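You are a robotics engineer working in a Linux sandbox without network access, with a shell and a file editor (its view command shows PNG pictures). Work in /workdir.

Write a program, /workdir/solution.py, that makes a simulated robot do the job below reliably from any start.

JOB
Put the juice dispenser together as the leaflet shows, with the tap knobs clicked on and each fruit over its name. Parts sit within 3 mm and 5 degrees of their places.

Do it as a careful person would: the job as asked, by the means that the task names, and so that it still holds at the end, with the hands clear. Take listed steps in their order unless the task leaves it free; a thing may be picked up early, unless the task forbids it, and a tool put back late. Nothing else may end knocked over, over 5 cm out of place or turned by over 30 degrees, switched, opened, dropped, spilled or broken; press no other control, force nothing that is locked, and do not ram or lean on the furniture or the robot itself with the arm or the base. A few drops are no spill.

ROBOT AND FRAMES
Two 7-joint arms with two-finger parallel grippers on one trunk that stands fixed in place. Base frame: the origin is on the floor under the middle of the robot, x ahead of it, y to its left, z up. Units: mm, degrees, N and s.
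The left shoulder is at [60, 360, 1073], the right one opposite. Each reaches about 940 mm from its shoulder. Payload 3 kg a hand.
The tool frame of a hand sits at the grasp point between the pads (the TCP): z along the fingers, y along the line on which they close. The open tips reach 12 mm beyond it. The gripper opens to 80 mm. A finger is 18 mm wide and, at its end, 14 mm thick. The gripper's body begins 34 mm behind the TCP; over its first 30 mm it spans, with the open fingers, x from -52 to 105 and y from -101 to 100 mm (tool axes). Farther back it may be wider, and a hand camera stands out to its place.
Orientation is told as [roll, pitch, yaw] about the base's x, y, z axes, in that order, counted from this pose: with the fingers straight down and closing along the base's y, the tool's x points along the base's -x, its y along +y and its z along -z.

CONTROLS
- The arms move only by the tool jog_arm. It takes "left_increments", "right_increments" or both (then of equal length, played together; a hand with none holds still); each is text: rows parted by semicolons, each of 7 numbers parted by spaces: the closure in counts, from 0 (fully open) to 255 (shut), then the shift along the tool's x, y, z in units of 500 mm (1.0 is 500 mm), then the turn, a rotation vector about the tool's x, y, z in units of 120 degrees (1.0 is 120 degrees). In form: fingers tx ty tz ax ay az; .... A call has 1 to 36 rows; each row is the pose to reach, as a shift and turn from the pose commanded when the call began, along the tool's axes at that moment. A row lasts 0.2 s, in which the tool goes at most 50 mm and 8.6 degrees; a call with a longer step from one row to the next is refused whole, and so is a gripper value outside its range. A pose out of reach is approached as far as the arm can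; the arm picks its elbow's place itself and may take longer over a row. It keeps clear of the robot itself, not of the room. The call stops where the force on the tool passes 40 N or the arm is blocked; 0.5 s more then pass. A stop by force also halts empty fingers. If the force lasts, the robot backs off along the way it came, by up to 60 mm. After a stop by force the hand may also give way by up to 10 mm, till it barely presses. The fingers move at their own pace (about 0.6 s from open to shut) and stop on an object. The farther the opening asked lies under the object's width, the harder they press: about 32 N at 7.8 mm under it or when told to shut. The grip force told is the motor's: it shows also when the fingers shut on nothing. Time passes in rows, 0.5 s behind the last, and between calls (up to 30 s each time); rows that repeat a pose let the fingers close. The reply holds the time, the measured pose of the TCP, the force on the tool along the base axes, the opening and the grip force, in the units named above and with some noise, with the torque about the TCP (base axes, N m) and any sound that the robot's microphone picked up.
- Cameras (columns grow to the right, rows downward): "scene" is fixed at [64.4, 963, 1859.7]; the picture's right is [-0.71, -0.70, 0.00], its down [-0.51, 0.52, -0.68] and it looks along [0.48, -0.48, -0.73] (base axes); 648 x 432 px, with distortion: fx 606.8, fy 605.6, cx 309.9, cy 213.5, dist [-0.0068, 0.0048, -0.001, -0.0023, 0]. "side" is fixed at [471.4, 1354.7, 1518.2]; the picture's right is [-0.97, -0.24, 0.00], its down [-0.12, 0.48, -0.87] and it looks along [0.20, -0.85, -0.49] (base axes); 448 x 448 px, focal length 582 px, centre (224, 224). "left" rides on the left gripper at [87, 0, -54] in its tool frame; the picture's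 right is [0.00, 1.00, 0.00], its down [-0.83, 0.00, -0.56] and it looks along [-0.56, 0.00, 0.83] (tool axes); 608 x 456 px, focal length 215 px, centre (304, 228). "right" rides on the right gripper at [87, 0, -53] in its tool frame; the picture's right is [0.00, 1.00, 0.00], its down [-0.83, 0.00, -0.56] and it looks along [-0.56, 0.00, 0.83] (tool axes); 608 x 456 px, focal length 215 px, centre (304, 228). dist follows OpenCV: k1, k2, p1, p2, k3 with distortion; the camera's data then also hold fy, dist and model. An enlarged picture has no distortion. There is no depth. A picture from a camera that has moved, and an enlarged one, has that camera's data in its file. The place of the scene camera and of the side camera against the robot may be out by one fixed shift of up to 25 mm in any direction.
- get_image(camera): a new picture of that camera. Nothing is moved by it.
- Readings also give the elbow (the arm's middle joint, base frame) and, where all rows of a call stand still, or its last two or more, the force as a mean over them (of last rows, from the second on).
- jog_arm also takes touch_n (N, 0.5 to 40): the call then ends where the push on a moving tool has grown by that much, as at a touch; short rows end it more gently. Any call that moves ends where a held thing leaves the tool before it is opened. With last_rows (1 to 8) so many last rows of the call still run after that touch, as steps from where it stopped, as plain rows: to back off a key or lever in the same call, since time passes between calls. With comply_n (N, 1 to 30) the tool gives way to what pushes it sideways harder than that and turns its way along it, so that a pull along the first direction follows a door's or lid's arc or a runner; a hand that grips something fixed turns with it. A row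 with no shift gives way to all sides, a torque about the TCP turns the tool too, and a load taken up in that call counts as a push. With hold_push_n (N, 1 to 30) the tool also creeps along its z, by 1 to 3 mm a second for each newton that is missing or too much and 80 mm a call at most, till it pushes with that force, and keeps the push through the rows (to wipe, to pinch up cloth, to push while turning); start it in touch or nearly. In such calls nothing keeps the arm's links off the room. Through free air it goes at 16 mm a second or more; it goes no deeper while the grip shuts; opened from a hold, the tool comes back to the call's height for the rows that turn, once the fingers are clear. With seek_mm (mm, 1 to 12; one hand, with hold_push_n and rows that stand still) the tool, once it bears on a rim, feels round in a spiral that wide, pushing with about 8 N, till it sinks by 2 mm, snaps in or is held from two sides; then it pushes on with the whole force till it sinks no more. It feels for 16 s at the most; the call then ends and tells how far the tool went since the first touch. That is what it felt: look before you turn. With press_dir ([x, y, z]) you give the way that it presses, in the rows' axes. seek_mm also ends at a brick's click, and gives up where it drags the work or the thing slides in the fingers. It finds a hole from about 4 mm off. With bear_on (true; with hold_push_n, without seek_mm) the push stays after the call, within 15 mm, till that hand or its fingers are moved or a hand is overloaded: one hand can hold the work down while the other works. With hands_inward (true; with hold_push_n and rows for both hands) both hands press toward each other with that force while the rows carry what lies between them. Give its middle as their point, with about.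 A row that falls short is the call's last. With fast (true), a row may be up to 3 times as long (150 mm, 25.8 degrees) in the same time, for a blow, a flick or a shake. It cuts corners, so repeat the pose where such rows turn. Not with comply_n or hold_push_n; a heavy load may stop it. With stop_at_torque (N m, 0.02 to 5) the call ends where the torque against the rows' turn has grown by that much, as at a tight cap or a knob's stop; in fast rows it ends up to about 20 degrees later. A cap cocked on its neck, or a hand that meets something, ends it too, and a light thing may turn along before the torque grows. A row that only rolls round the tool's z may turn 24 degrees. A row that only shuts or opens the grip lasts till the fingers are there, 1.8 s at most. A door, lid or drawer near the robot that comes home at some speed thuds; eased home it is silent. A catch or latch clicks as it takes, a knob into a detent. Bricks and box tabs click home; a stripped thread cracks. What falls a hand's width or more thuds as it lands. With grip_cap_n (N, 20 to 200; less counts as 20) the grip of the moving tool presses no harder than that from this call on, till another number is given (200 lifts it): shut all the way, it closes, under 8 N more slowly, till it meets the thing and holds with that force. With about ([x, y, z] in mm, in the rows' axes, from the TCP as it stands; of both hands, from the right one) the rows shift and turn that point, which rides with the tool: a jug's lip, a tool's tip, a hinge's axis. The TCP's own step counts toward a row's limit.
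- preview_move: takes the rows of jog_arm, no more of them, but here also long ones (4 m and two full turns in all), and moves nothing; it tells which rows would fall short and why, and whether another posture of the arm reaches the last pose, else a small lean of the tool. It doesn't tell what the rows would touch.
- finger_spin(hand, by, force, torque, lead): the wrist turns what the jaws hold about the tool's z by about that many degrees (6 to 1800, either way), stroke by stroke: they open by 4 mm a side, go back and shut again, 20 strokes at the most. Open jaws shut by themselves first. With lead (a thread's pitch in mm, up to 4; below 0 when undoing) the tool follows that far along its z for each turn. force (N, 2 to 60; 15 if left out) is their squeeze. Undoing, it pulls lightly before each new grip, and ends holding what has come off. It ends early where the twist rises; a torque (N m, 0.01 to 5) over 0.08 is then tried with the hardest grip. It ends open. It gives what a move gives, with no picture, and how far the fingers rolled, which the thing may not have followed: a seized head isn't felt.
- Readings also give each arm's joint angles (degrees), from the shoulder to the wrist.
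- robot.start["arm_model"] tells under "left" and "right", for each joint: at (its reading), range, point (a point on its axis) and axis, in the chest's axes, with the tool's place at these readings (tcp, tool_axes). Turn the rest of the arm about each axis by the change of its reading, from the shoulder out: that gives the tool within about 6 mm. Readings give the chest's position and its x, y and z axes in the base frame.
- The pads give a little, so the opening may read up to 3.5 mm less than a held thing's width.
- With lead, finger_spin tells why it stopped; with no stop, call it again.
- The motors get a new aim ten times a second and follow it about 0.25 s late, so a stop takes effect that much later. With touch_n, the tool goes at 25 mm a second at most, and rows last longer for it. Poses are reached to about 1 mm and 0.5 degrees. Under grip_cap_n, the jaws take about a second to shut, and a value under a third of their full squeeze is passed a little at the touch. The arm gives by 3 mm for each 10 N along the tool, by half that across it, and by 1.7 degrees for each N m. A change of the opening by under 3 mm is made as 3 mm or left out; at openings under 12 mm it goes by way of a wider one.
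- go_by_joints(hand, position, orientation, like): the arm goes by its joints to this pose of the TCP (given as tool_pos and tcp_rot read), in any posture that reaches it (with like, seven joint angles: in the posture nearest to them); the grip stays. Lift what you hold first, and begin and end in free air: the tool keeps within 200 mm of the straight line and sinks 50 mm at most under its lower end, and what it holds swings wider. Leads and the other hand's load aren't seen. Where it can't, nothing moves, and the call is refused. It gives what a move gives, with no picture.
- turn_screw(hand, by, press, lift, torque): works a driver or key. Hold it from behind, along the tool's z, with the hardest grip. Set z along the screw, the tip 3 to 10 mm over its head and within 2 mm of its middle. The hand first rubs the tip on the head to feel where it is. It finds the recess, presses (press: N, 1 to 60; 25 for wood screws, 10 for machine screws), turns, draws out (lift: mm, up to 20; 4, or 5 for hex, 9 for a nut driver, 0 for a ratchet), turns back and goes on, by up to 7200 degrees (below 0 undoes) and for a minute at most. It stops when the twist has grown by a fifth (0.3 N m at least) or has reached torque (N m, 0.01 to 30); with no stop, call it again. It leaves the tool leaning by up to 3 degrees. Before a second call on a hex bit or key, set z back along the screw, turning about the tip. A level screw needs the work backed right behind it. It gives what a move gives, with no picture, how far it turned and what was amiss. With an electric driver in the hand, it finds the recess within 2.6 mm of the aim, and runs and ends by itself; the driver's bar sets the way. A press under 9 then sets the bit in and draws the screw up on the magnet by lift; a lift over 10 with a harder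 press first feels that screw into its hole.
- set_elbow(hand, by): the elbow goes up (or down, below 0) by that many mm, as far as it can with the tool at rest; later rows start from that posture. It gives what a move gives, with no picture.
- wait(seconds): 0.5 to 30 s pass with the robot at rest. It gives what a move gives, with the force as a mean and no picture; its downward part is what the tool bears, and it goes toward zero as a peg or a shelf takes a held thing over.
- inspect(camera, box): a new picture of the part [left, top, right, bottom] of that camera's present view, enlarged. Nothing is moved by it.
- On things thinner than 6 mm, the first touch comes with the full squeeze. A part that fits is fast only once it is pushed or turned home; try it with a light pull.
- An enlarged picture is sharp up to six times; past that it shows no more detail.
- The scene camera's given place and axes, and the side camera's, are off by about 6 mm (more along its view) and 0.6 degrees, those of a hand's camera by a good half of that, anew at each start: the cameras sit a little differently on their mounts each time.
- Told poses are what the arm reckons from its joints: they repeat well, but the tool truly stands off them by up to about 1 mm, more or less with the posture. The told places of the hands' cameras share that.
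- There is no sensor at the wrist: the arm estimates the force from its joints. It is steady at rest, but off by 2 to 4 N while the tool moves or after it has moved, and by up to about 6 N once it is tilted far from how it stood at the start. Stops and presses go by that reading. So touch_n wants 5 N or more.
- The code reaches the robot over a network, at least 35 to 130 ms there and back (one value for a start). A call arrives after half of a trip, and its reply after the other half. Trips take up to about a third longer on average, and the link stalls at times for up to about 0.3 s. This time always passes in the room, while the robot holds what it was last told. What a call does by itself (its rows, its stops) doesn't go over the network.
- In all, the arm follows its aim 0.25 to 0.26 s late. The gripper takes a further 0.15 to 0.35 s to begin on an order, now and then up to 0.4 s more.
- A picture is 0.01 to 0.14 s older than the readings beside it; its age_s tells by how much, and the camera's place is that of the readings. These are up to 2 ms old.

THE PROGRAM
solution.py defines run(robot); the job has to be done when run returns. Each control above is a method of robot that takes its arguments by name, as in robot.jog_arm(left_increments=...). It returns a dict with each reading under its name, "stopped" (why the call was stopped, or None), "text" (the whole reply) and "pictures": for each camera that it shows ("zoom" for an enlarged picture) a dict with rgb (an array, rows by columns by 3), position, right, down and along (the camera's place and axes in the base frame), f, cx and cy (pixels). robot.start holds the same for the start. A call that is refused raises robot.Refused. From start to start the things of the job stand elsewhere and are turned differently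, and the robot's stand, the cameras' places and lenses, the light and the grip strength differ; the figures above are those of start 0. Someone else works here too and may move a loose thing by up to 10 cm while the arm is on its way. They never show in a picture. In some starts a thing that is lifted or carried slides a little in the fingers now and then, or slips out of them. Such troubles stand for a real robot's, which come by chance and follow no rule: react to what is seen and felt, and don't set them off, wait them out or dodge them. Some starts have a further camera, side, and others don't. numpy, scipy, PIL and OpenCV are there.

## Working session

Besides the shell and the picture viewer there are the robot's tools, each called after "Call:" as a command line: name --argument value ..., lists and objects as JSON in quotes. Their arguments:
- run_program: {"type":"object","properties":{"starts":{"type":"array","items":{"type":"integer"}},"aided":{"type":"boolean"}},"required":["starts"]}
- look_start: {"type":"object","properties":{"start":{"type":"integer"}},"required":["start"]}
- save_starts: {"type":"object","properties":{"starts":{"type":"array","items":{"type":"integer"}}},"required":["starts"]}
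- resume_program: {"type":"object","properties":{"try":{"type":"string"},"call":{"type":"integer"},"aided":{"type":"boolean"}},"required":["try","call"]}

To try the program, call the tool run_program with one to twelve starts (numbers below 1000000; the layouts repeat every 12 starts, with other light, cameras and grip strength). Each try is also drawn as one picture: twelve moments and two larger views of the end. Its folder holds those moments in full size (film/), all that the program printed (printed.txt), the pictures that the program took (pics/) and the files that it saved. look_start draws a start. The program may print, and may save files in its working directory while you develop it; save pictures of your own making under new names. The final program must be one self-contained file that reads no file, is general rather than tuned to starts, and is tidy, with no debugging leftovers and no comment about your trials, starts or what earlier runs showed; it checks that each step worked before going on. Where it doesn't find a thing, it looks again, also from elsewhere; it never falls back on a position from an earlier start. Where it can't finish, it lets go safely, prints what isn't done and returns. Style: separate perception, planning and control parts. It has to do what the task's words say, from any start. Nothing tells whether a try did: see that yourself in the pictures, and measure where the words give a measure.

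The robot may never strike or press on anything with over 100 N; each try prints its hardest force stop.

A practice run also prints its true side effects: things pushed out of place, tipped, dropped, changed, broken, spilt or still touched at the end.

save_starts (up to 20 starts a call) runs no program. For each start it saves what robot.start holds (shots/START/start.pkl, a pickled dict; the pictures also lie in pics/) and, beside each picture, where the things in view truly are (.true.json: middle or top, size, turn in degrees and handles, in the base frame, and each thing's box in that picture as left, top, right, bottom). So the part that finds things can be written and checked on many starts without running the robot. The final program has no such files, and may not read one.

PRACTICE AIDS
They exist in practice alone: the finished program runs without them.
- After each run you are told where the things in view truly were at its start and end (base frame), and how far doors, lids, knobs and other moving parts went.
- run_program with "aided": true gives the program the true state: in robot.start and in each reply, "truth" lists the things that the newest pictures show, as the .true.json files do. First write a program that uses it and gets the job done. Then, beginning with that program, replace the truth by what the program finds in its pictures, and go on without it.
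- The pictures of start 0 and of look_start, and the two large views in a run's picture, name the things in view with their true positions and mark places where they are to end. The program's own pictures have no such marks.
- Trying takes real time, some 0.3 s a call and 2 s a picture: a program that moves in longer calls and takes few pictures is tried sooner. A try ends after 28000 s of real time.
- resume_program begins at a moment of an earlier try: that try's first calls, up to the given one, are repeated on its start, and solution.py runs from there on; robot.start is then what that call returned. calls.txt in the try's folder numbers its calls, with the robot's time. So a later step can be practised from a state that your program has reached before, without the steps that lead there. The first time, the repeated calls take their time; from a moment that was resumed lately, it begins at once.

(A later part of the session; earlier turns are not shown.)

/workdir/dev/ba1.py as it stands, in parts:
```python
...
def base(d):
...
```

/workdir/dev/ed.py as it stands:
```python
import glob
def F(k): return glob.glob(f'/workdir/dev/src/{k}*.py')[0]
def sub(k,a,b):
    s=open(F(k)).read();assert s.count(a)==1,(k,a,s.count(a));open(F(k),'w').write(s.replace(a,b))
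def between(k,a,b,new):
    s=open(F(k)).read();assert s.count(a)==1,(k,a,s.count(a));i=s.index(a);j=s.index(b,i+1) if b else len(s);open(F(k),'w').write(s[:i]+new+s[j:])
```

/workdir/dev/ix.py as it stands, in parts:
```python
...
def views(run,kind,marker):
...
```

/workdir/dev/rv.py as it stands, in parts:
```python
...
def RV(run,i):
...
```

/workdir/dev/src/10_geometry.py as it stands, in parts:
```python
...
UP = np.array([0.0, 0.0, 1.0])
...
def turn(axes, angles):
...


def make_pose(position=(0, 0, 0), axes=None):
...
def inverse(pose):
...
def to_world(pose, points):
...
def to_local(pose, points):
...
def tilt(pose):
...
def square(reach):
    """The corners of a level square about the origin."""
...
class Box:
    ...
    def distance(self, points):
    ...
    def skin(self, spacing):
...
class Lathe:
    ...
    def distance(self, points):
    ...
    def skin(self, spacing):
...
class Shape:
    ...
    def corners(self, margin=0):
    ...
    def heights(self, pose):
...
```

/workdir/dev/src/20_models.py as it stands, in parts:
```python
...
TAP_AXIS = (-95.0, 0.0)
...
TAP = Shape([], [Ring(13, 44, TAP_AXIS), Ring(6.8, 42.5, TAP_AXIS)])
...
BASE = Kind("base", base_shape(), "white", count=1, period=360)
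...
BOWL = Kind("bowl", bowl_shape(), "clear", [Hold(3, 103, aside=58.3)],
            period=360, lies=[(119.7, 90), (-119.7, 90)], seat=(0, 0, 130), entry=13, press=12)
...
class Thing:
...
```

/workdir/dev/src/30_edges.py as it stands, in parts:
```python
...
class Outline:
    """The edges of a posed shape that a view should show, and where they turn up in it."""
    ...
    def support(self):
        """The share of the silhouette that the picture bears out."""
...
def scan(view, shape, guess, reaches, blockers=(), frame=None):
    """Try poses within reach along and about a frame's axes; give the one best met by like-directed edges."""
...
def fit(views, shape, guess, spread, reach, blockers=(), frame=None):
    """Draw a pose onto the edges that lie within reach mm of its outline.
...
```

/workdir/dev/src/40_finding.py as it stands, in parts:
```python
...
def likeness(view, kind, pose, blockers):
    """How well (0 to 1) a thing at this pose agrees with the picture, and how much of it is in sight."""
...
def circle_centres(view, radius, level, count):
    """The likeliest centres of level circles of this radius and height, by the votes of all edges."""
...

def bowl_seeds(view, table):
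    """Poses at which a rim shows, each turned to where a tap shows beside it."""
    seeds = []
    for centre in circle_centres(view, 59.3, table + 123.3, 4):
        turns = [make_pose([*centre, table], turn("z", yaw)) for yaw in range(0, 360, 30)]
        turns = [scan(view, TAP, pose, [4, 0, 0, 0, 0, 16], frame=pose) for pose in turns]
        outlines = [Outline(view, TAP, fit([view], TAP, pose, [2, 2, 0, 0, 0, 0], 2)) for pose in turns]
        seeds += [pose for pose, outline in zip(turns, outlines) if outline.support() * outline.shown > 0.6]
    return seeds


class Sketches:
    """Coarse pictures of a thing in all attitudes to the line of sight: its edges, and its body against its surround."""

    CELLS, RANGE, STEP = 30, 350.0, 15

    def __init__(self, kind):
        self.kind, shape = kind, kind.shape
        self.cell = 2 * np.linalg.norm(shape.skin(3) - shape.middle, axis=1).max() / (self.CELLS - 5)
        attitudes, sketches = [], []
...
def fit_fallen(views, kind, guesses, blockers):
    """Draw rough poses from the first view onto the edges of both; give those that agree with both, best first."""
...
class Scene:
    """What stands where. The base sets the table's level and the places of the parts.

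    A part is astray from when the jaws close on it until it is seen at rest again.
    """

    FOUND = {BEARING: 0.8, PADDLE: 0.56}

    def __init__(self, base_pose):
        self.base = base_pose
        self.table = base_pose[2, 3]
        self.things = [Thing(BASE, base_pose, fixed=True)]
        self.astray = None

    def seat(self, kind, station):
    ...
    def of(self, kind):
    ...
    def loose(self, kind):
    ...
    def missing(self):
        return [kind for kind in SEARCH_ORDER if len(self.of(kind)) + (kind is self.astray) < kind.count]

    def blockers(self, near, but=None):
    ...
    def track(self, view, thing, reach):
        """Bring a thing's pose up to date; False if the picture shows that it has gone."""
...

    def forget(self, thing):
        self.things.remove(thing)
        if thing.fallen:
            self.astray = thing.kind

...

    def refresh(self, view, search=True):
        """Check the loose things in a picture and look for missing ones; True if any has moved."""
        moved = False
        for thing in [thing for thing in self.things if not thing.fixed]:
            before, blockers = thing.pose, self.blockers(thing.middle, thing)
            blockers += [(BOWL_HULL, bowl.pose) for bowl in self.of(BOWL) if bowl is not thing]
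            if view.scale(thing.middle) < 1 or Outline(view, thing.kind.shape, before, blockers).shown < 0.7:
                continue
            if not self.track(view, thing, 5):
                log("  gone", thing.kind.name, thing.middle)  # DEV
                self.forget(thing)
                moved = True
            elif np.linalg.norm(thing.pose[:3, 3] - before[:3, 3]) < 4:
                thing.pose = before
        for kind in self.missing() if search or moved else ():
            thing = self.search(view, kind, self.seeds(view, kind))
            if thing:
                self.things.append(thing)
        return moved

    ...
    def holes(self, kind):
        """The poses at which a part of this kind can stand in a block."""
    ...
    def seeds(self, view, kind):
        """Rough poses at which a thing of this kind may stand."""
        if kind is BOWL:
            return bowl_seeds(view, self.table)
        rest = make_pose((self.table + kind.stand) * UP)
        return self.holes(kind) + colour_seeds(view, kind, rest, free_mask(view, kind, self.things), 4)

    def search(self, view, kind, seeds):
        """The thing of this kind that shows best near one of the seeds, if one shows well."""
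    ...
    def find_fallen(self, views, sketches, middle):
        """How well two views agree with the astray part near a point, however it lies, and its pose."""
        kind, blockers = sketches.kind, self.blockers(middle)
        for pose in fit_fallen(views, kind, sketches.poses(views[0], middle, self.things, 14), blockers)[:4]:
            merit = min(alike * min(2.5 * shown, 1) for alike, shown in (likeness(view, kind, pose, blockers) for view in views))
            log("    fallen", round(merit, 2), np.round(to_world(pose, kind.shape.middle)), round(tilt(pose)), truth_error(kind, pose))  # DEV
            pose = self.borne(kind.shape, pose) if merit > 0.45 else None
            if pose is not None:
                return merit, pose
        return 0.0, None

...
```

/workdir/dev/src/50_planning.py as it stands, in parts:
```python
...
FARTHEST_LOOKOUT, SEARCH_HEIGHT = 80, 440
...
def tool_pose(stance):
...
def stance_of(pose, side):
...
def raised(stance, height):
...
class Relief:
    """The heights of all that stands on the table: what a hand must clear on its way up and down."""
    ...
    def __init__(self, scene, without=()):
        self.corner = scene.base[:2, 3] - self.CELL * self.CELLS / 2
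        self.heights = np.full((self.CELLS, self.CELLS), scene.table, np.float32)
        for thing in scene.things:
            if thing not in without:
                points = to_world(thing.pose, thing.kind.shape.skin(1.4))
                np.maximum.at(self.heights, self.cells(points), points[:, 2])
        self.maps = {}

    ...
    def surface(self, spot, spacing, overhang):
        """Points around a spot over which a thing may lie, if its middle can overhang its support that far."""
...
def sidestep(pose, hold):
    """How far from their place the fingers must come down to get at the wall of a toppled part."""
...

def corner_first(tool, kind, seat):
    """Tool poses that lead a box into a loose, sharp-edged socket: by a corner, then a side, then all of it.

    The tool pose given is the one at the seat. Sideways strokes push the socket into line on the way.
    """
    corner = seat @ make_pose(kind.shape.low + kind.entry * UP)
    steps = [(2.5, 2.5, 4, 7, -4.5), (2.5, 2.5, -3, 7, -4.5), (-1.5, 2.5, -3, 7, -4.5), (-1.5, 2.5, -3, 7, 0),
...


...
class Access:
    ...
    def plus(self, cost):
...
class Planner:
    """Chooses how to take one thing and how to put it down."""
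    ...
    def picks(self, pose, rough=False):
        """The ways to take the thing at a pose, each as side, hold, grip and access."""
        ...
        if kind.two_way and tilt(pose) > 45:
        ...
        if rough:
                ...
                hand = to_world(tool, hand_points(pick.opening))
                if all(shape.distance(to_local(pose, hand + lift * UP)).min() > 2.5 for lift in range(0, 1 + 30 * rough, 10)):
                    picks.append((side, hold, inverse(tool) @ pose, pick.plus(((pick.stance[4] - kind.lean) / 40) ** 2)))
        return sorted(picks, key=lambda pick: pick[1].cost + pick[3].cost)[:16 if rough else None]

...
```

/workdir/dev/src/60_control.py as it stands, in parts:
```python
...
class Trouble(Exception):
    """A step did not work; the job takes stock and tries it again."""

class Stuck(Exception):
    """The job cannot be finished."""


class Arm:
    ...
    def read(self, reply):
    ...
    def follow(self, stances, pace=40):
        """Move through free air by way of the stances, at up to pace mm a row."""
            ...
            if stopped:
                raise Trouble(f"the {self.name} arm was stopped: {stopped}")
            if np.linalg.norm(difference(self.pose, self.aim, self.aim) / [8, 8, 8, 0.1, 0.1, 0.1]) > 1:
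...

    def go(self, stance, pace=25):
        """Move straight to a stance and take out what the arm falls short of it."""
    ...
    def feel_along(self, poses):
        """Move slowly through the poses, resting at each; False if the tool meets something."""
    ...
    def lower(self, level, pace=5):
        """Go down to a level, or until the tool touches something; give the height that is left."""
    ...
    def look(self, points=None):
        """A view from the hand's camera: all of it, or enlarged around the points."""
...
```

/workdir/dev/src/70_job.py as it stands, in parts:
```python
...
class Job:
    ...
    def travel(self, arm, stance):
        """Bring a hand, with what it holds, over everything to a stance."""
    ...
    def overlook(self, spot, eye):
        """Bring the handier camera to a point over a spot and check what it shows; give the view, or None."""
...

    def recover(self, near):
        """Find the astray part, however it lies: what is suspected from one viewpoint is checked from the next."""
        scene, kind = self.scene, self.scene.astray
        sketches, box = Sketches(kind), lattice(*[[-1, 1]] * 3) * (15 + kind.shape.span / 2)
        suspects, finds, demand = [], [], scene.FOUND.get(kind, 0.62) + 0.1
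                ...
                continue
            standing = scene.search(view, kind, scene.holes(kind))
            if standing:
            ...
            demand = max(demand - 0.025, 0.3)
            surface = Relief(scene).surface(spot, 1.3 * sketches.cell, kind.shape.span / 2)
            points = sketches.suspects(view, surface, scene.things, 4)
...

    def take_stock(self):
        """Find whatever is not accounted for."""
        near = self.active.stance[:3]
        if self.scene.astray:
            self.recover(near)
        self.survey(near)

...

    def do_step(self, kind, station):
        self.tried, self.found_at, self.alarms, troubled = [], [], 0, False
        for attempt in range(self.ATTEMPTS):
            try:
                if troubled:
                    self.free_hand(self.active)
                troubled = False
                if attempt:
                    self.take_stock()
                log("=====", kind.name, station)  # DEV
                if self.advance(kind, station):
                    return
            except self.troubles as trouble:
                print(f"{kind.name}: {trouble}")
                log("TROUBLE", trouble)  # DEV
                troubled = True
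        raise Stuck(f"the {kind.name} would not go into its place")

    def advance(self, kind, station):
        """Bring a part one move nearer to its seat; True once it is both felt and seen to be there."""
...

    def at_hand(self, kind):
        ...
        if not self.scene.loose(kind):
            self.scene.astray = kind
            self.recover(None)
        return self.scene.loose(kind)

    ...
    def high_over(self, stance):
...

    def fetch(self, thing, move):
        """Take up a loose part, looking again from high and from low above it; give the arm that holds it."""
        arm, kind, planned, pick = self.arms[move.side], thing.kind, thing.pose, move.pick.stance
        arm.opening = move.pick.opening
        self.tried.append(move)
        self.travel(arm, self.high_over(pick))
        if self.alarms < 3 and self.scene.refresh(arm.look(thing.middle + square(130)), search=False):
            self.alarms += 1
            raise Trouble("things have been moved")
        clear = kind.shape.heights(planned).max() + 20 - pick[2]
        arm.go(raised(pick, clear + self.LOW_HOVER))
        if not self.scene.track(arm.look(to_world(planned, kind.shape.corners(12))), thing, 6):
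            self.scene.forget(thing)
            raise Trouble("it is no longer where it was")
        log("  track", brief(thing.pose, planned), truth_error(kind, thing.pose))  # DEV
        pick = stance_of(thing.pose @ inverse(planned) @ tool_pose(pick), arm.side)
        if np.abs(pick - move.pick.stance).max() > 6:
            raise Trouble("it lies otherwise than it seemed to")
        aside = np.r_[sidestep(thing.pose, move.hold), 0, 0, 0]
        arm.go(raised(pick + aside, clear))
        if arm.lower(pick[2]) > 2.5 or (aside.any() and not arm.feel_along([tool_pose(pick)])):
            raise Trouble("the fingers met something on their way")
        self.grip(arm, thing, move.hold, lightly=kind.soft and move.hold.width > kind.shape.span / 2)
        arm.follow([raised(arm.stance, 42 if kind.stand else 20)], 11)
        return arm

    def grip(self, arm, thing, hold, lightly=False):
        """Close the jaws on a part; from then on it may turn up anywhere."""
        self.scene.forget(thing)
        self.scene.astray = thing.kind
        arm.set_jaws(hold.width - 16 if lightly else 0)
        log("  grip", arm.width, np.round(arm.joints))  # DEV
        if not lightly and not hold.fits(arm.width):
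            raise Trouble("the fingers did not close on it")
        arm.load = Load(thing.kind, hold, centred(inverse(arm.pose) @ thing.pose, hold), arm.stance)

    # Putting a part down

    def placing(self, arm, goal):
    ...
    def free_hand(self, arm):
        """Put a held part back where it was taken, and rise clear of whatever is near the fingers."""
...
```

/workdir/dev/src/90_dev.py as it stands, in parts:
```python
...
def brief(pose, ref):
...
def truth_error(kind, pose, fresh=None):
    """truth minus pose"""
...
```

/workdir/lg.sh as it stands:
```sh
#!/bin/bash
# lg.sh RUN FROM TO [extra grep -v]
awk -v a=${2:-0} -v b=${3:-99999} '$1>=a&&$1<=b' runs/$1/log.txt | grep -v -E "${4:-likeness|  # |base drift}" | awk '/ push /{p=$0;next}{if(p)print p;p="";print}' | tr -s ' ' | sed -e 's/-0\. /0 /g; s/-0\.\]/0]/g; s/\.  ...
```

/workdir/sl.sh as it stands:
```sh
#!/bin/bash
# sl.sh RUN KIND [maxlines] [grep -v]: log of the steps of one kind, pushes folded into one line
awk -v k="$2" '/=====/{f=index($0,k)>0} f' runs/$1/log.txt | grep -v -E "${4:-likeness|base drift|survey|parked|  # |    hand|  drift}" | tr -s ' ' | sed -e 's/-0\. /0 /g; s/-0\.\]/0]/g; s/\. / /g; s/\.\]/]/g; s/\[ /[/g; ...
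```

```bash
cd /workdir; X="likeness|overlook|parked|  # |suspect|  fallen|  drift|untwist|  ->|    hand"; echo 19; ./lg.sh 027_start19 1150 1645 "$X" | tail -32 | cut -c1-170; echo 17;  ./lg.sh 027_start17 1480 1645 "$X" | cut -c1-170| head -40
```

```text
19
 1206 above [24 28 -6 99 -15 25 31] | truth [-1.1 -0.1 -0.1] tilt 0 yaw 0.0
 1210 push [775.4 128 985.4] [0 0 8] 13.0
 1210 gap 1.0 False
 1215 seat [0 0] [0.67 0.67]
 1215 left d 0.0 | truth [-0.1 -0.1 -0.1] tilt 0 yaw 0.0
 1215 RESULT paddle -1 False ok
 1215 ===== piston 1
 1215 move 1 [713 505 792 15 22] [15 22] 1.1 0 0 35.5
 1228 track d[-0.6 -0.1 0] r[0 0 0] | truth [-0.1 -0.1 -0.1] tilt 0 yaw -90.0
 1235 grip 20.7 [-25 41 9 111 -36 7 -150]
 1239 DROP piston [-72 235 246] 8 23
 1241 ! None ['heard: thud']
 1243 TROUBLE test drop
 1412 RESULT piston 1 True FAILED the piston is nowhere to be seen
 1412 ===== piston -1
 1412 move 1 [712 -105 792 0 22] [0 22] 2.0 0 0 35.5
 1438 track d[1.1 0.1 0] r[0 0 0] 
 1443 grip 20.7 [51 63 -20 72 5 31 -140]
 1449 in hand d[0.3 -0.1 -0.3] r[0.1 0.3 0.1] 
 1453 above [46 20 -26 117 2 24 -158] 
 1459 push [680.1 127.8 924.1] [0 -1 -1] 20.7
 1459 gap -6.3 False
 1459 push [680.1 127.8 924.1] [0 -1 -1] 20.7
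 1459 gap -6.3 False
 1459 push [680.1 127.8 924.1] [0 -1 -1] 20.7
 1459 gap -6.3 False
 1464 seat [-0.6 3.7 8.2 12.6 15.7 21.3 23.7 27.4 32.8 36.1 0] [0.06 0.08 0.02 0.07 0.05 0.05 0.09 0.11 0.06 0.06 0.16]
 1464 left d None 
 1464 TROUBLE it does not show in its place
 1641 RESULT piston -1 False FAILED the piston is nowhere to be seen
 1641 ===== lid 1
 1641 move 1 [900 613 775 15 38] [0 38] 4.7 0 1 43.5
17
 1547 found piston 0.71 [692 207 776] 22 | truth [-0.8 1.2 -5.5] tilt 22 yaw -79.0
 1547 ===== piston 1
 1569 move -1 [712 -206 792 15 22] [15 22] 3.8 0 0 35.5
 1580 track d[-0.4 0.3 0] r[0 0 0] 
 1587 grip 20.6 [-8 43 18 109 -49 10 -145]
 1595 in hand d[0.3 -0.1 0] r[0 0.3 0] | truth [13 37.4 -192.6] tilt 22 yaw -79.0
 1598 above [23 50 30 68 -41 51 -133] | truth [10.9 36.8 -175.6] tilt 22 yaw -79.0
 1600 ! touch
 1630 push [678.5 170.9 931.2] [1 -2 8] 20.6
 1630 gap 0.8 False
 1631 push [678.5 171.1 931] [1 -2 9] 20.6
 1631 gap 0.6 False
 1636 seat [1.4 2.3 4 12.7 14.9 17.6 24 27.7 32.1 35.6 0] [0.74 0.72 0.74 0.39 0.32 0.27 0.01 0.01 0.12 0.1 0.8]
 1636 left d 1.1368683772161603e-12 | truth [10.9 36.8 -137.6] tilt 22 yaw -79.0
 1636 RESULT piston 1 True ok
 1636 ===== piston -1
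 1642 RESULT piston -1 True FAILED no hand can take the piston to its place
 1642 ===== knob 1
```

```bash
cd /workdir; X="likeness|overlook|parked|suspect|  drift|untwist|  ->"; ./sl.sh 027_start19 "bowl -1" 50 "$X" | awk '/ # /{printf "%s ", $3; next}{print}'
```

```text
 1043 ===== bowl -1
 1051 move -1 [863 -97 858 15 38] [15 38] 1.3 0 0 17.0
183 184  1060 track d[-0.1 0.1 0] r[0 0 0] | truth [0.3 0.2 -0.1] tilt 0 yaw -90.0
 1067 grip 3.5 [2 61 20 71 -50 16 -145]
 1069 DROP bowl [82 -285 214] 3 21
 1073 TROUBLE test drop
185 186 187 188 189 190  1082 fallen 0.82 [869 -89 803] 0 | truth [-20.1 24.4 -0.2] tilt 0 yaw -92.0
 1082 fallen 0.76 [856 -83 803] 0 | truth [-7 17.9 -0.3] tilt 0 yaw -92.0
191  1082 fallen 0.26 [757 11 757] 116 | truth [91.6 -76 46.5] tilt 0 yaw -92.0
 1082 fallen 0.2 [726 23 741] 67 | truth [123.2 -87.5 86.8] tilt 0 yaw -92.0
 1082 fallen 0.27 [730 26 738] 65 | truth [119.4 -91.3 94.6] tilt 0 yaw -92.0
 1082 fallen 0.16 [724 26 757] 121 | truth [124.6 -90.6 52] tilt 0 yaw -92.0
192  1082 fallen 0.32 [896 -110 801] 156 | truth [-47.3 45.4 11.3] tilt 0 yaw -92.0
 1082 fallen 0.26 [902 -119 804] 34 | truth [-53.4 54.2 33.4] tilt 0 yaw -92.0
 1082 fallen 0.26 [882 -122 781] 31 | truth [-33.5 57.2 52.2] tilt 0 yaw -92.0
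 1082 fallen 0.21 [893 -117 762] 123 | truth [-43.7 51.6 42.6] tilt 0 yaw -92.0
 1082 found bowl 0.76 [856 -83 803] 0 | truth [-7 17.9 -0.1] tilt 0 yaw -92.0
 1082 ===== bowl -1
 1082 move -1 [886 -123 858 16 38] [-30 38] 4.3 0 0 17.0
193 194  1099 track d[0 0.4 0] r[0 0 0.1] | truth [-7 17.5 -0.1] tilt 0 yaw -92.0
 1106 grip 3.3 [0 65 22 65 -44 18 -154]
195  1112 hand 0.62 d[-0.3 1.5 0.6] r[-0.6 0 -0.4]
 1112 hand 0.62 d[-2.1 0.7 2.7] r[-0.2 -1.2 -0.3]
 1112 hand 0.71 d[-1.9 0.8 2.4] r[-0.3 -0.6 -0.2]
 1112 in hand d[-0.3 1.5 0.6] r[-0.6 0 -0.4] | truth [7.5 17.7 -0.7] tilt 1 yaw -137.0
 1116 above [33 48 10 62 -49 63 -90] | truth [7.9 17 -2.1] tilt 0 yaw -137.0
   push 988.8:-3,-2,2 988.7:-2,-2,10 w3.1
 1120 gap 0.7 False
196  1124 seat [0 0] [0.7 0.7]
 1124 left d 0.0 | truth [7.9 17 -0.1] tilt 0 yaw -137.0
 1124 RESULT bowl -1 True ok
```

```bash
cd /workdir; cat > dev/mv.py <<'E'
# mv.py RUN name : when did things of that name move (by truth in the views)
import sys,pickle,numpy as np
R=[]
with open(f'/workdir/runs/{sys.argv[1]}/views.pkl','rb') as f:
    try:
        while 1: R.append(pickle.load(f)['truth'])
    except Exception: pass
seen=[]
for i,T in enumerate(R):
    for t in T or []:
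        if t['name'].endswith(sys.argv[2]):
            c=np.array(t['centre'])
            if not any(np.linalg.norm(c-s)<3 for s in seen): seen.append(c);print(i,c.round(),t['tilt'],t['yaw'])
E
python3 dev/mv.py 027_start16 bowl; X="likeness|overlook|parked|suspect|  drift|untwist|  ->|  fallen|    hand"; ./sl.sh 027_start16 "paddle -1" 90 "$X" | awk '/ # /{printf "%s ", $3; next}{print}'
```

```text
0 [826. 240. 802.] 0 -90.0
0 [ 826. -240.  802.] 0 -90.0
102 [815. 258. 802.] 0 -56.0
110 [604. 361. 832.] 0 -57.0
111 [603. 361. 802.] 0 -56.0
149 [946. 622. 802.] 0 -98.0
238 [750. -73. 968.] 0 -90.0
239 [750. -73. 932.] 0 -90.0
457 [756. -75. 939.] 5 -82.0
505 [756. -83. 940.] 7 -85.0
561 [756. -86. 940.] 7 -83.0
613 [759. -82. 940.] 6 -79.0
625 [761. -84. 941.] 7 -79.0
668 [757. -80. 939.] 5 -77.0
 1600 ===== paddle -1
 1608 move -1 [708 -398 835 4 22] [0 22] 0.6 0 0 27.5
306 307  1615 track d[-0.3 0.6 0] r[0 0 0.3] | truth [-0.2 -1 0.3] tilt 0 yaw -86.0
 1622 grip 12.9 [-24 34 17 118 -29 8 -167]
 1626 DROP paddle [-33 -230 272] 12 31
 1627 ! None ['heard: thud']
 1630 TROUBLE test drop
308  1633 gone knob [709.67 -233.97 752.43]
 1633 found knob 0.86 [703 -274 752] 0 
309 310 311 312 313 314 315 316 317  1637 found paddle 0.71 [627 -203 763] 111 | truth [-0.5 -0.7 -41.5] tilt 111 yaw 18.0
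 1637 ===== paddle -1
 1637 move -1 [626 -215 797 -90 12] [-275 11] 23.7 16.5 rough 68.0
318 319  1682 track d[0 0 0] r[0 0 0.2] | truth [-0.4 -0.7 -41.5] tilt 111 yaw 18.0
 1689 grip 51.9 [5 33 11 115 -29 38 -52]
320  1697 in hand d[-0.1 0.4 0.1] r[-0.2 -0.1 0] | truth [-0.1 0.3 -40.7] tilt 110 yaw -168.0
321 322 323 324 325 326 327 328 329 330  1721 found paddle 0.7 [681 -436 763] 111 | truth [-0.4 0.3 -41.5] tilt 111 yaw -167.0
 1721 ===== paddle -1
 1721 move -1 [679 -457 758 -277 50] [-51 -49] 12.9 4.4 2 27.5
331 332  1763 track d[0 0.8 0] r[0 0 0] | truth [-0.3 -0.6 -41.5] tilt 111 yaw -167.0
 1768 ! touch
 1768 TROUBLE the fingers met something on their way
 1771 ===== paddle -1
 1771 move -1 [676 -478 756 -277 50] [-51 -49] 13.1 4.4 0 27.5
333 334  1790 track d[1.1 1.2 0] r[0 0 0.1] | truth [-0.6 -0.8 -41.5] tilt 111 yaw -167.0
 1799 grip 12.5 [9 62 -41 90 84 89 31]
335  1809 in hand d[-0.3 -0.5 0] r[-0.2 -0.1 -0.4] | truth [0.6 -1.5 -5.2] tilt 12 yaw -6.0
336 337 338 339 340 341 342 343 344 345  1826 found paddle 0.75 [700 -460 790] 0 | truth [0.6 -0.1 0.5] tilt 0 yaw -7.0
 1826 ===== paddle -1
 1826 move -1 [699 -460 835 -6 22] [0 22] 0.3 0 0 27.5
346 347  1846 track d[0.1 0.2 0] r[0 0 0] | truth [0.5 -0.3 0.5] tilt 0 yaw -7.0
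 1852 grip 12.9 [-8 32 0 120 7 6 -189]
348  1860 in hand d[0.3 0 -0.5] r[0 0.2 -0.1] | truth [0.2 -0.4 0.6] tilt 0 yaw 0.0
 1862 above [29 34 -7 87 -8 39 -152] | truth [0.5 -0.8 0.3] tilt 0 yaw 0.0
   push 984.5:1,-2,3 984.5:0,-3,7 w12.9
 1866 gap 0.5 False
349  1870 seat [0 0] [0.83 0.59]
 1870 left d 0.0 | truth [0.5 -0.8 -1.7] tilt 4 yaw 0.0
 1870 RESULT paddle -1 True ok
```

```bash
cd /workdir; X="likeness|overlook|parked|suspect|  drift|untwist|  ->|  fallen|    hand|====="; ./sl.sh 027_start16 "lime -1" 110 "$X" | awk '/ # /{printf "%s ", $3; next}{print}' | head -42; python3 dev/rv.py 027_start16 439 441 447 449
```

```text
 2177 move 1 [755 305 794 0 30] [-30 30] 2.6 0 0 48.5
429 430  2185 track d[-0.1 -0.2 0] r[0 0 0] 
 2192 grip 33.5 [5 45 -5 109 -30 -4 -147]
 2198 DROP lime [-6 22 311] 18 29
 2202 TROUBLE test drop
431 432 433 434 435 436 437 438 439 440 441 442 443 444 445 446  2236 found lime 0.68 [660 -70 789] 25 
 2236 move 1 [660 -71 797 15 64] [10 -5] 23.5 6.1 rough 49.0
447 448  2249 track d[0.6 2.3 0] r[0 0 -8.2] 
 2249 TROUBLE it lies otherwise than it seemed to
 2262 move -1 [661 -68 797 -30 64] [-107 -6] 23.5 6.9 rough 49.0
449 450  2275 track d[0.7 3.1 0] r[0 0 -13.9] 
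 2275 TROUBLE it lies otherwise than it seemed to
 2278 move -1 [661 -68 797 -30 64] [-101 -4] 23.4 6.9 rough 49.0
451 452  2284 track d[0.9 2.1 0] r[0 0 -10.3] 
 2284 TROUBLE it lies otherwise than it seemed to
 2296 move 1 [660 -71 797 15 64] [22 -11] 23.5 6.1 rough 49.0
453 454  2308 track d[1.5 2.6 0] r[0 0 -10.8] 
 2308 TROUBLE it lies otherwise than it seemed to
 2324 move -1 [660 -67 797 -30 64] [-92 -4] 23.3 6.9 rough 49.0
455 456  2334 track d[0.5 0 0] r[0 0 -2.2] 
 2342 grip 34.7 [39 45 -2 103 -92 56 -35]
457  2351 in hand d[-3.4 0 -4.6] r[0 0 0] 
 2354 ! touch
458 459 460 461  2366 found lime 0.75 [706 -443 756] 75 
 2366 move -1 [698 -443 760 0 22] [-90 -53] 2.9 0 0 48.5
462 463  2375 track d[0.9 0.2 0] r[0 0 0.2] 
 2382 grip 33.5 [-13 42 5 117 -3 -1 -188]
464  2391 in hand d[-0.1 0 0] r[0 -0.2 0] 
465  2395 in hand d[-0.1 -0.1 0.2] r[0.1 -0.2 -0.1] 
466  2397 in hand d[-0.1 0 0.1] r[0 -0.2 0] 
467  2401 above [50 30 -25 103 46 -3 -28] 
 2402 ! touch
   push 1061.5:1,2,-8 1061.4:1,1,-3 1061.4:3,3,6 w33.5
 2405 gap 23.2 False
468  2408 in hand d[-0.1 0 0.1] r[0 -0.2 0] 
469  2412 above [50 30 -25 103 44 -3 -26] 
 2414 ! touch
   push 1061.5:0,1,-7 1061.5:1,2,3 1061.5:1,2,3 1061.4:4,3,9 w33.5
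 2418 gap 23.3 False
470  2421 in hand d[-0.1 0 0] r[0 -0.1 0] 
471  2426 above [48 30 -24 104 41 -3 -25] 
 2427 ! touch
```

View /tmp/m.png

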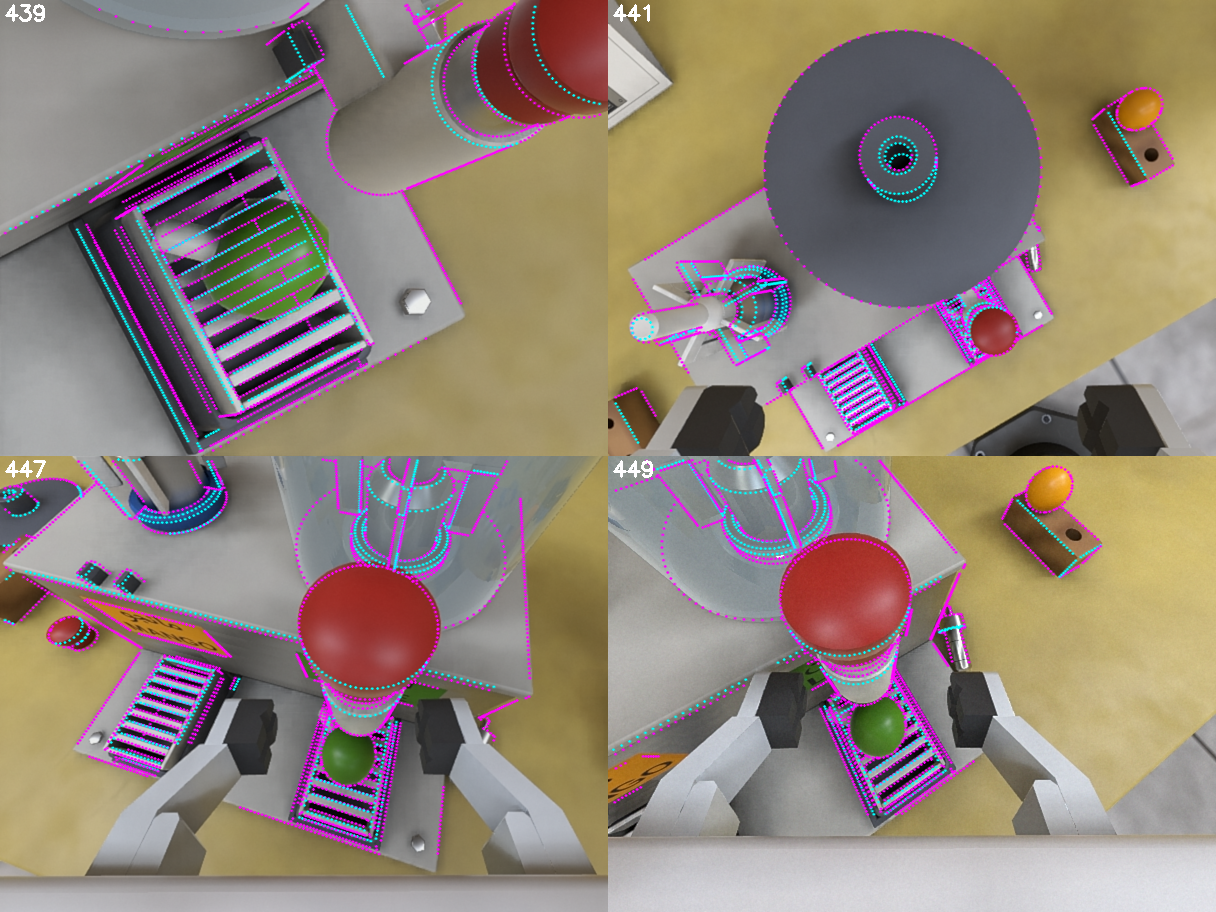

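```bash
cd /workdir; X="likeness|overlook|parked|suspect|  drift|untwist|  ->|  fallen|    hand"; ./lg.sh 027_start12 812 1290 "$X" | awk '/ # /{printf "%s ", $3; next}{print substr($0,1,150)}' | tail -42 | cut -c1-330;  python3 dev/mv.py 027_start12 bowl | head -20
```

```text
 963 push [773.3 168.7 887] [-2 0 9] 54.4
 963 gap 0.3 False
 966 push [773.4 168.7 886.6] [-7 2 27] 54.4
 966 gap -0.1 False
172  970 seat [-0.4 0.4 4.3 8.7 15 19.6 21.2 24.7 30.4 32.1 39 41 44.3 49.2 0] [0.88 0.85 0.48 0.15 0.31 0.14 0.13 0.24 0.19 0.23 0.33 0.41 0.27 0.34 0.83
 970 left d -0.3588880809999182 | truth [0.4 0.9 0.2] tilt 0 yaw -79.0
 970 RESULT seal 1 True ok
 970 ===== seal -1
 970 move 1 [834 396 856 15 12] [22 12] 15.1 15.0 0 17.0
 970 clearing bowl
173 174  989 track d[0.7 0.5 0] r[0 0 0] | truth [-0.5 0 0.2] tilt 0 yaw -90.0
 996 grip 2.7 [-6 50 5 79 -9 40 -162]
 999 DROP bowl [-23 330 203] 6 20
 1003 TROUBLE test drop
175  1008 gone seal [785.81 276.66 746.48]
176 177 178 179 180 181 182 183 184 185 186 187  1027 gone knob [680.64 287.4 752.56]
188 189 190 191 192 193 194  1042 found knob 0.82 [680 286 753] 0 
195 196 197 198 199 200 201 202 203 204 205 206  1067 gone knob [680.02 286.11 752.56]
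207 208 209 210 211 212 213 214 215 216 217 218 219 220  1086 found bowl 0.55 [723 317 797] 81 | truth [1.3 -0.5 -45] tilt 84 yaw -7.0
221 222  1100 gone bowl [722.68 316.54 797.47]
223 224  1107 gone lime [756.75 404.34 783.71]
 1107 gone block [735.94 404.28 757.81]
 1107 found knob 0.86 [681 286 753] 0 
 1107 ===== seal -1
225 226 227  1132 found lime 0.92 [756 405 784] 0 
228  1135 found block 0.69 [735 404 758] 0 
229  1143 found bowl 0.92 [825 -140 802] 0 | truth [0.8 0 0.2] tilt 0 yaw -90.0
230 231 232 233 234 235 236 237  1180 gone knob [680.77 286.13 752.56]
238 239 240 241  1190 found knob 0.84 [680 286 753] 0 
242 243 244  1200 gone knob [679.68 286.08 752.56]
 1200 RESULT seal -1 True FAILED the seal is nowhere to be seen
 1200 ===== bearing 1
 1200 move 1 [697 594 756 60 12] [45 12] 1.8 0 0 27.5
245 246  1211 track d[-0.7 -0.5 0] r[0 0 0] | truth [-0.7 0.7 0.2] tilt 0 yaw -63.0
 1218 grip 12.9 [-10 48 -10 101 -2 23 -135]
 1223 ! stopped in row 15 (left hand): the force on the tool passed its limit at 64 N (the readings are from ['stopped in row 15 (left hand): the forc
 1223 TROUBLE the left arm was stopped: stopped in row 15 (left hand): the force on the tool passed its limit at 64 N (the readings are from after the
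247 248 249 250 251 252 253 254 255 256 257 258 259 260 261 262 263 264 265 266 267 268 269 270 271 272 273 274  1262 found bearing 0.84 [695 594 748] 0 | truth [0.7 0.2 0.4] tilt 0 yaw -63.0
 1262 ===== bearing 1
 1262 move 1 [695 594 754 80 0] [75 0] 1.9 0 0 27.5
275 276  1280 track d[0.7 -0.4 0] r[0 0 0] | truth [0 0.6 0.4] tilt 0 yaw -63.0
 1287 grip 12.9 [-11 50 -11 94 14 37 -128]
0 [826. 340. 802.] 0 -90.0
0 [ 826. -140.  802.] 0 -90.0
175 [724. 316. 794.] 84 -7.0
247 [724. 313. 794.] 84 -11.0
418 [728. 314. 794.] 84 -11.0
590 [ 603. -262.  832.] 1 -79.0
591 [ 603. -261.  802.] 0 -79.0
639 [750. 173. 965.] 0 -91.0
640 [750. 172. 932.] 0 -90.0
644 [734. 314. 794.] 84 -14.0
647 [737. 313. 794.] 84 -12.0
648 [741. 313. 794.] 84 -13.0
649 [744. 313. 795.] 84 -13.0
651 [747. 313. 795.] 83 -13.0
652 [754. 313. 795.] 83 -12.0
654 [750. 314. 795.] 83 -13.0
666 [695. 311. 788.] 90 0.0
668 [690. 308. 788.] 90 1.0
```

```bash
cd /workdir; cat > dev/g1.py <<'E'
exec(open('/workdir/dev/rv.py').read())
import re
def tap(v,pose,bl):
    o=Outline(v,TAP,fit([v],TAP,pose,[2,2,0,0,0,0],2,bl),bl);return f'{o.shown:.2f}/{o.support():.2f}'
for run in sorted(os.listdir('/workdir/runs')):
    if run[:3] not in('024','026','027'): continue
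    step='';out=[]
    for l in open(f'/workdir/runs/{run}/log.txt'):
        if m:=re.search(r'  # (\d+)',l): i=int(m[1])
        elif '=====' in l: step=l
        elif 'bowl' in step and ('left d' in l or ' track' in l):
            v=RV(run,i);sc=v.scene
            if 'left d' in l:
                pose=sc.seat(BOWL,int(step.split()[-1]));out.append('V'+tap(v,pose,sc.blockers(pose[:3,3])))
            else:
                t=min(sc.loose(BOWL),key=lambda t:np.linalg.norm(t.middle-v.tool[:3,3]));out.append('T'+tap(v,t.pose,sc.blockers(t.middle,t)))
                v=RV(run,i-1);out.append('H'+tap(v,t.pose,sc.blockers(t.middle,t)))
    print(run,*out)
E
python3 dev/g1.py 2>&1 | tail -22 | cut -c1-150
```

```text
024_start15 T0.07/0.00 H0.17/1.00 V0.07/0.00 T0.05/0.00 H0.15/1.00 V0.12/0.00
024_start20 T0.00/0.00 H0.00/0.00 V0.00/0.00 T0.10/0.00 H0.00/0.00 V0.00/0.00
024_start22 T0.00/0.00 H0.00/0.00 V0.00/0.00 T0.00/0.00 H0.09/0.00 V0.00/0.00
Traceback (most recent call last):
  File "/workdir/dev/g1.py", line 8, in <module>
    for l in open(f'/workdir/runs/{run}/log.txt'):
             ~~~~^^^^^^^^^^^^^^^^^^^^^^^^^^^^^^^^
FileNotFoundError: [Errno 2] No such file or directory: '/workdir/runs/026_start24/log.txt'
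```

```bash
cd /workdir; grep -A22 "===== bowl 1" runs/024_start15/log.txt | grep -E " # |move"; i=$(grep -A22 "===== bowl 1" runs/024_start15/log.txt | grep -E " # " | awk '{print $3}' | head -4); python3 dev/rv.py 024_start15 $i
```

```text
   616 move 1 [848. 399. 857.   0.  22.] [ 0. 22.] 0.0 0 0 17.0
   620   # 63
   624   # 64
   635   # 65
   635   # 66
   650   # 67
```

View /tmp/m.png

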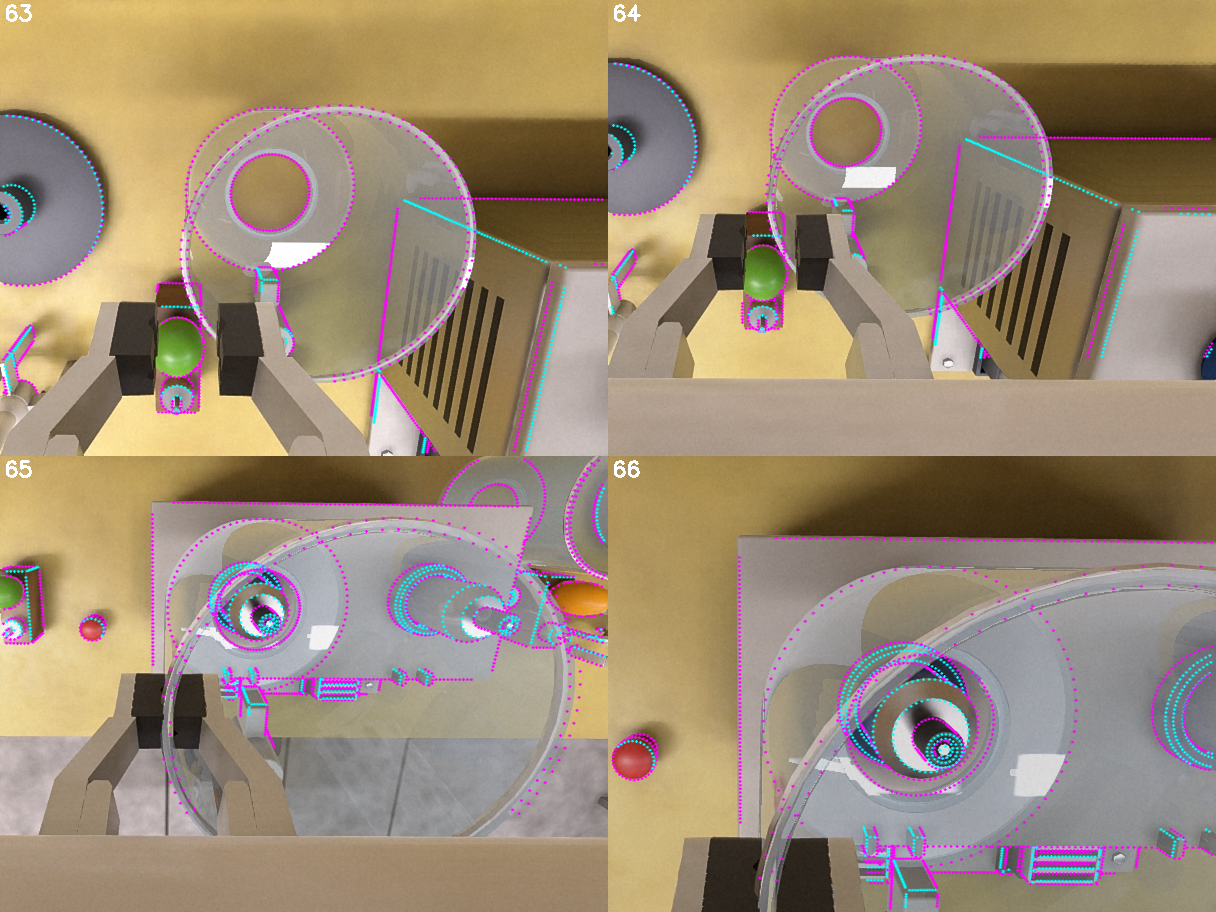

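```bash
cd /workdir; cp -r dev/src dev/src_027; cat > /tmp/e.py <<'E'
exec(open('/workdir/dev/ed.py').read())
# --- bowl: the tap must show
between('40','def bowl_seeds','class Sketches','''def tap_shows(view, pose):
    """Whether a bowl that stands at about this pose has its tap there."""
    outline = Outline(view, TAP, fit([view], TAP, pose, [2, 2, 0, 0, 0, 0], 2))
    return outline.support() * outline.shown > 0.6


def tap_turns(view, pose):
    """A standing bowl's pose, turned about its axis to wherever a tap shows."""
    turns = [pose @ make_pose(axes=turn("z", yaw)) for yaw in range(0, 360, 30)]
    turns = [scan(view, TAP, pose, [4, 0, 0, 0, 0, 16], frame=pose) for pose in turns]
    return [pose for pose in turns if tap_shows(view, pose)]


''')
sub('40','''            return bowl_seeds(view, self.table)
''','''            rims = circle_centres(view, 59.3, self.table + 123.3, 4)
            return [pose for centre in rims for pose in tap_turns(view, make_pose([*centre, self.table]))]
''')
sub('40','''        for pose in fit_fallen(views, kind, sketches.poses(views[0], middle, self.things, 14), blockers)[:4]:
            merit = min(alike * min(2.5 * shown, 1) for alike, shown in (likeness(view, kind, pose, blockers) for view in views))
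''','''        poses = fit_fallen(views, kind, sketches.poses(views[0], middle, self.things, 14), blockers)[:4]
        if kind is BOWL:
            poses = [turned_to for pose in poses for view in views
                     for turned_to in (tap_turns(view, pose) if tilt(pose) < 30 else [pose])]
        for pose in poses:
            ratings = [likeness(view, kind, pose, blockers) for view in views]
            merit = min(alike * min(2.5 * shown, 1) for alike, shown in ratings)
''')
# --- astray list, unseen things
sub('40','''    A part is astray from when the jaws close on it until it is seen at rest again.
''','''    A part is astray from when the jaws close on it until it is seen at rest again. A thing that
    no longer shows where it stood is unseen, and counts as an obstacle there until it is found.
''')
sub('40','''        self.things = [Thing(BASE, base_pose, fixed=True)]
        self.astray = None
''','''        self.things = [Thing(BASE, base_pose, fixed=True)]
        self.astray, self.unseen = [], []
''')
sub('40','(kind is self.astray) < kind.count','self.astray.count(kind) < kind.count')
between('40','    def forget(self, thing):','    def refresh','''    def take(self, thing):
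        self.things.remove(thing)
        self.astray.append(thing.kind)

    def forget(self, thing):
        self.things.remove(thing)
        self.unseen.append(thing)
        if thing.fallen:
            self.astray.append(thing.kind)

    def add(self, thing):
        self.things.append(thing)
        earlier = [other for other in self.unseen if other.kind is thing.kind and not thing.fixed]
        if earlier:
            self.unseen.remove(min(earlier, key=lambda other: np.linalg.norm(other.middle - thing.middle)))

    def regain(self, thing):
        self.add(thing)
        self.astray.remove(thing.kind)

''')
sub('40','for thing in [thing for thing in self.things if not thing.fixed]:','for thing in [thing for thing in self.things if not (thing.fixed or thing.fallen)]:')
sub('40','''            if thing:
                self.things.append(thing)''','''            if thing:
                self.add(thing)''')
sub('50','''        for thing in scene.things:
            if thing not in without:''','''        for thing in scene.things + scene.unseen:
            if thing not in without:''')
sub('70','''    def recover(self, near):
        """Find the astray part, however it lies: what is suspected from one viewpoint is checked from the next."""
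        scene, kind = self.scene, self.scene.astray
        sketches, box =''','''    def recover(self, kind, near):
        """Find an astray part, however it lies: what is suspected from one viewpoint is checked from the next."""
        scene = self.scene
        sketches, box =''')
sub('70','surface = Relief(scene).surface(','surface = Relief(scene, scene.unseen).surface(')
sub('70','''standing = scene.search(view, kind, scene.holes(kind))''','''standing = scene.search(view, kind, scene.seeds(view, kind) if kind is BOWL else scene.holes(kind))''')
sub('70','''        if self.scene.astray:
            self.recover(near)
''','''        for kind in list(self.scene.astray):
            self.recover(kind, near)
''')
sub('70','''            self.scene.astray = kind
            self.recover(None)''','''            self.scene.astray.append(kind)
            self.recover(kind, None)''')
sub('70','''        self.scene.forget(thing)
        self.scene.astray = thing.kind
''','''        self.scene.take(thing)
''')
# --- way down against the part itself
sub('50','''                if all(shape.distance(to_local(pose, hand + lift * UP)).min() > 2.5 for lift in range(0, 1 + 30 * rough, 10)):
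                    picks.append((side, hold, inverse(tool) @ pose, pick.plus(((pick.stance[4] - kind.lean) / 40) ** 2)))
''','''                lifts = range(0, 50, 8) if rough or tilt(pose) > 20 else [0]
                if all(shape.distance(to_local(pose, hand + lift * UP)).min() > 2.5 for lift in lifts):
                    pick = pick.plus(((pick.stance[4] - kind.lean) / 40) ** 2)
                    picks.append((side, hold, inverse(tool) @ pose, pick))
''')
# --- way out from under a tap
sub('50','''def corner_first(''','''def way_out(scene, thing):
    """How far to the front a part that lies under a tap must be drawn before it can be lifted."""
    points, depths = to_world(thing.pose, thing.kind.shape.skin(3)), [0]
    for bowl in scene.of(BOWL):
        x, y, z = (to_local(bowl.pose, points) - [*TAP_AXIS, 0]).T
        depths.extend(x[(np.abs(y) < 18) & (z < -40) & (x < 25)] + 19)
    return -max(depths) * scene.base[:3, 0]


def corner_first(''')
between('70','    def fetch(self, thing, move):','    def grip(','''    def fetch(self, thing, move):
        """Take up a loose part, looking again from high and from low above it; give the arm that holds it."""
        arm, kind, pick = self.arms[move.side], thing.kind, move.pick.stance
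        arm.opening = move.pick.opening
        thing.pose = tool_pose(pick) @ move.grip
        self.tried.append(move)
        self.travel(arm, self.high_over(pick))
        if self.alarms < 3 and self.scene.refresh(arm.look(thing.middle + square(130)), search=False):
            self.alarms += 1
            raise Trouble("things have been moved")
        clear = kind.shape.heights(thing.pose).max() + 20 - pick[2]
        arm.go(raised(pick, clear + self.LOW_HOVER))
        pick = self.take_aim(arm, thing, move)
        aside = np.r_[sidestep(thing.pose, move.hold), 0, 0, 0]
        arm.go(raised(pick + aside, clear))
        if arm.lower(pick[2]) > 2.5 or (aside.any() and not arm.feel_along([tool_pose(pick)])):
            raise Trouble("the fingers met something on their way")
        self.grip(arm, thing, move.hold, lightly=kind.soft and move.hold.width > kind.shape.span / 2)
        lifted = raised(arm.stance, 42 if kind.stand and not thing.fallen else 20)
        arm.follow([lifted, lifted + np.r_[way_out(self.scene, thing), 0, 0, 0]], 11)
        return arm

    def take_aim(self, arm, thing, move):
        """The stance at which to close the jaws on a part, after a close look at it."""
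        if not self.scene.track(arm.look(to_world(thing.pose, thing.kind.shape.corners(12))), thing, 6):
            self.scene.forget(thing)
            raise Trouble("it is no longer where it was")
        log("  track", brief(thing.pose, tool_pose(move.pick.stance) @ move.grip), truth_error(thing.kind, thing.pose))  # DEV
        tool = thing.pose @ inverse(move.grip)
        stance = stance_of(tool, arm.side)
        change = np.abs(stance - move.pick.stance).max()
        if change > 6:
            access = Planner(self.scene, thing.kind, without=[thing]).access(tool, arm.side, move.hold)
            if change > 16 or access.cost > move.pick.cost + 3:
                raise Trouble("it lies otherwise than it seemed to")
        return stance

''')
# --- knocks
sub('60','''class Stuck(Exception):''','''class Knock(Trouble):
    """An arm ran into something on its way."""


class Stuck(Exception):''')
sub('60','''raise Trouble(f"the {self.name} arm was stopped: {stopped}")''','''raise Knock(f"the {self.name} arm was stopped on its way")''')
between('70','    def do_step(self, kind, station):','    def advance(','''    def do_step(self, kind, station):
        """Work at a step until it is done, taking stock after every move that leaves it undone."""
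        self.tried, self.found_at, self.alarms, outcomes = [], [], 0, []
        while len(outcomes) < self.ATTEMPTS and outcomes.count(Knock) < 3:
            try:
                if outcomes:
                    self.take_stock(outcomes[-1])
                log("=====", kind.name, station)  # DEV
                if self.advance(kind, station):
                    return
                outcomes.append(None)
            except self.troubles as trouble:
                print(f"{kind.name}: {trouble}")
                log("TROUBLE", trouble)  # DEV
                outcomes.append(type(trouble))
        raise Stuck(f"the {kind.name} would not go into its place")

''')
sub('70','''    def take_stock(self):
        """Find whatever is not accounted for."""
        near = self.active.stance[:3]
''','''    def take_stock(self, trouble):
        """Free the hand after any trouble, and find whatever is not accounted for."""
        site = np.r_[self.active.stance[:2], self.scene.table]
        if trouble:
            self.free_hand(self.active)
        near = self.active.stance[:3]
        if trouble is Knock:
            self.overlook(site, site + SEARCH_HEIGHT * UP)
''')
E
python3 /tmp/e.py; cat dev/p1.py
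```

```text
exec(open('/workdir/dev/rv.py').read())
LAY=pickle.load(open('/workdir/dev/layouts.pkl','rb'))
def scene_of(s):
    T=LAY[s] if s in LAY else LAY[s+12]
    sc=Scene(T[0][1]);sc.things=[Thing(KN[n],p.copy(),f) for n,p,f in T];return sc
STEPS=[(k,st) for k in LEAFLET for st in(1,-1)]+[(MANGO,1),(LIME,-1)]
def show(m,kind): return f"arm {m.side} pick {m.pick.stance[3:5].round()} place {m.place.stance[3:5].round()} hold {kind.holds.index(m.hold)} cost {m.cost:.1f} ({m.pick.cost:.1f}+{m.place.cost:.1f}+{m.goal.onward:.1f}) tilt {tilt(m.goal.pose):.0f}"
if sys.argv[0].endswith('p1.py'):
  for s in map(int,sys.argv[1:]):
    sc=scene_of(s);print('start',s);t0=time.time()
    for kind,st in STEPS:
        t=time.time();L=[t for t in sc.of(kind) if not t.fixed];seat=sc.seat(kind,st)
        th=max(L,key=lambda t:st*t.pose[1,3]);P=Planner(sc,kind,[th]);M=P.plan(th.pose,shifted(seat,kind.halt*UP));sc.things.remove(th)
        if M:
            m=M[0];R=P.relief.route(raised(m.pick.stance,42 if kind.stand else 20),raised(m.place.stance,kind.entry-kind.halt+22),m.side,Load(kind,m.hold,m.grip,None))
            h=max(kind.shape.heights(tool_pose(r)@m.grip).min() for r in R)-sc.table
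            if m.cost>6 or kind in AT_WALL: print(' ',kind.name.ljust(9),st,show(m,kind),'high %.0f'%h,'%.1fs'%(time.time()-t))
        else: print(kind.name,st,'NONE')
        sc.things.append(Thing(kind,seat,True))
    print('  total %.0fs'%(time.time()-t0))
```

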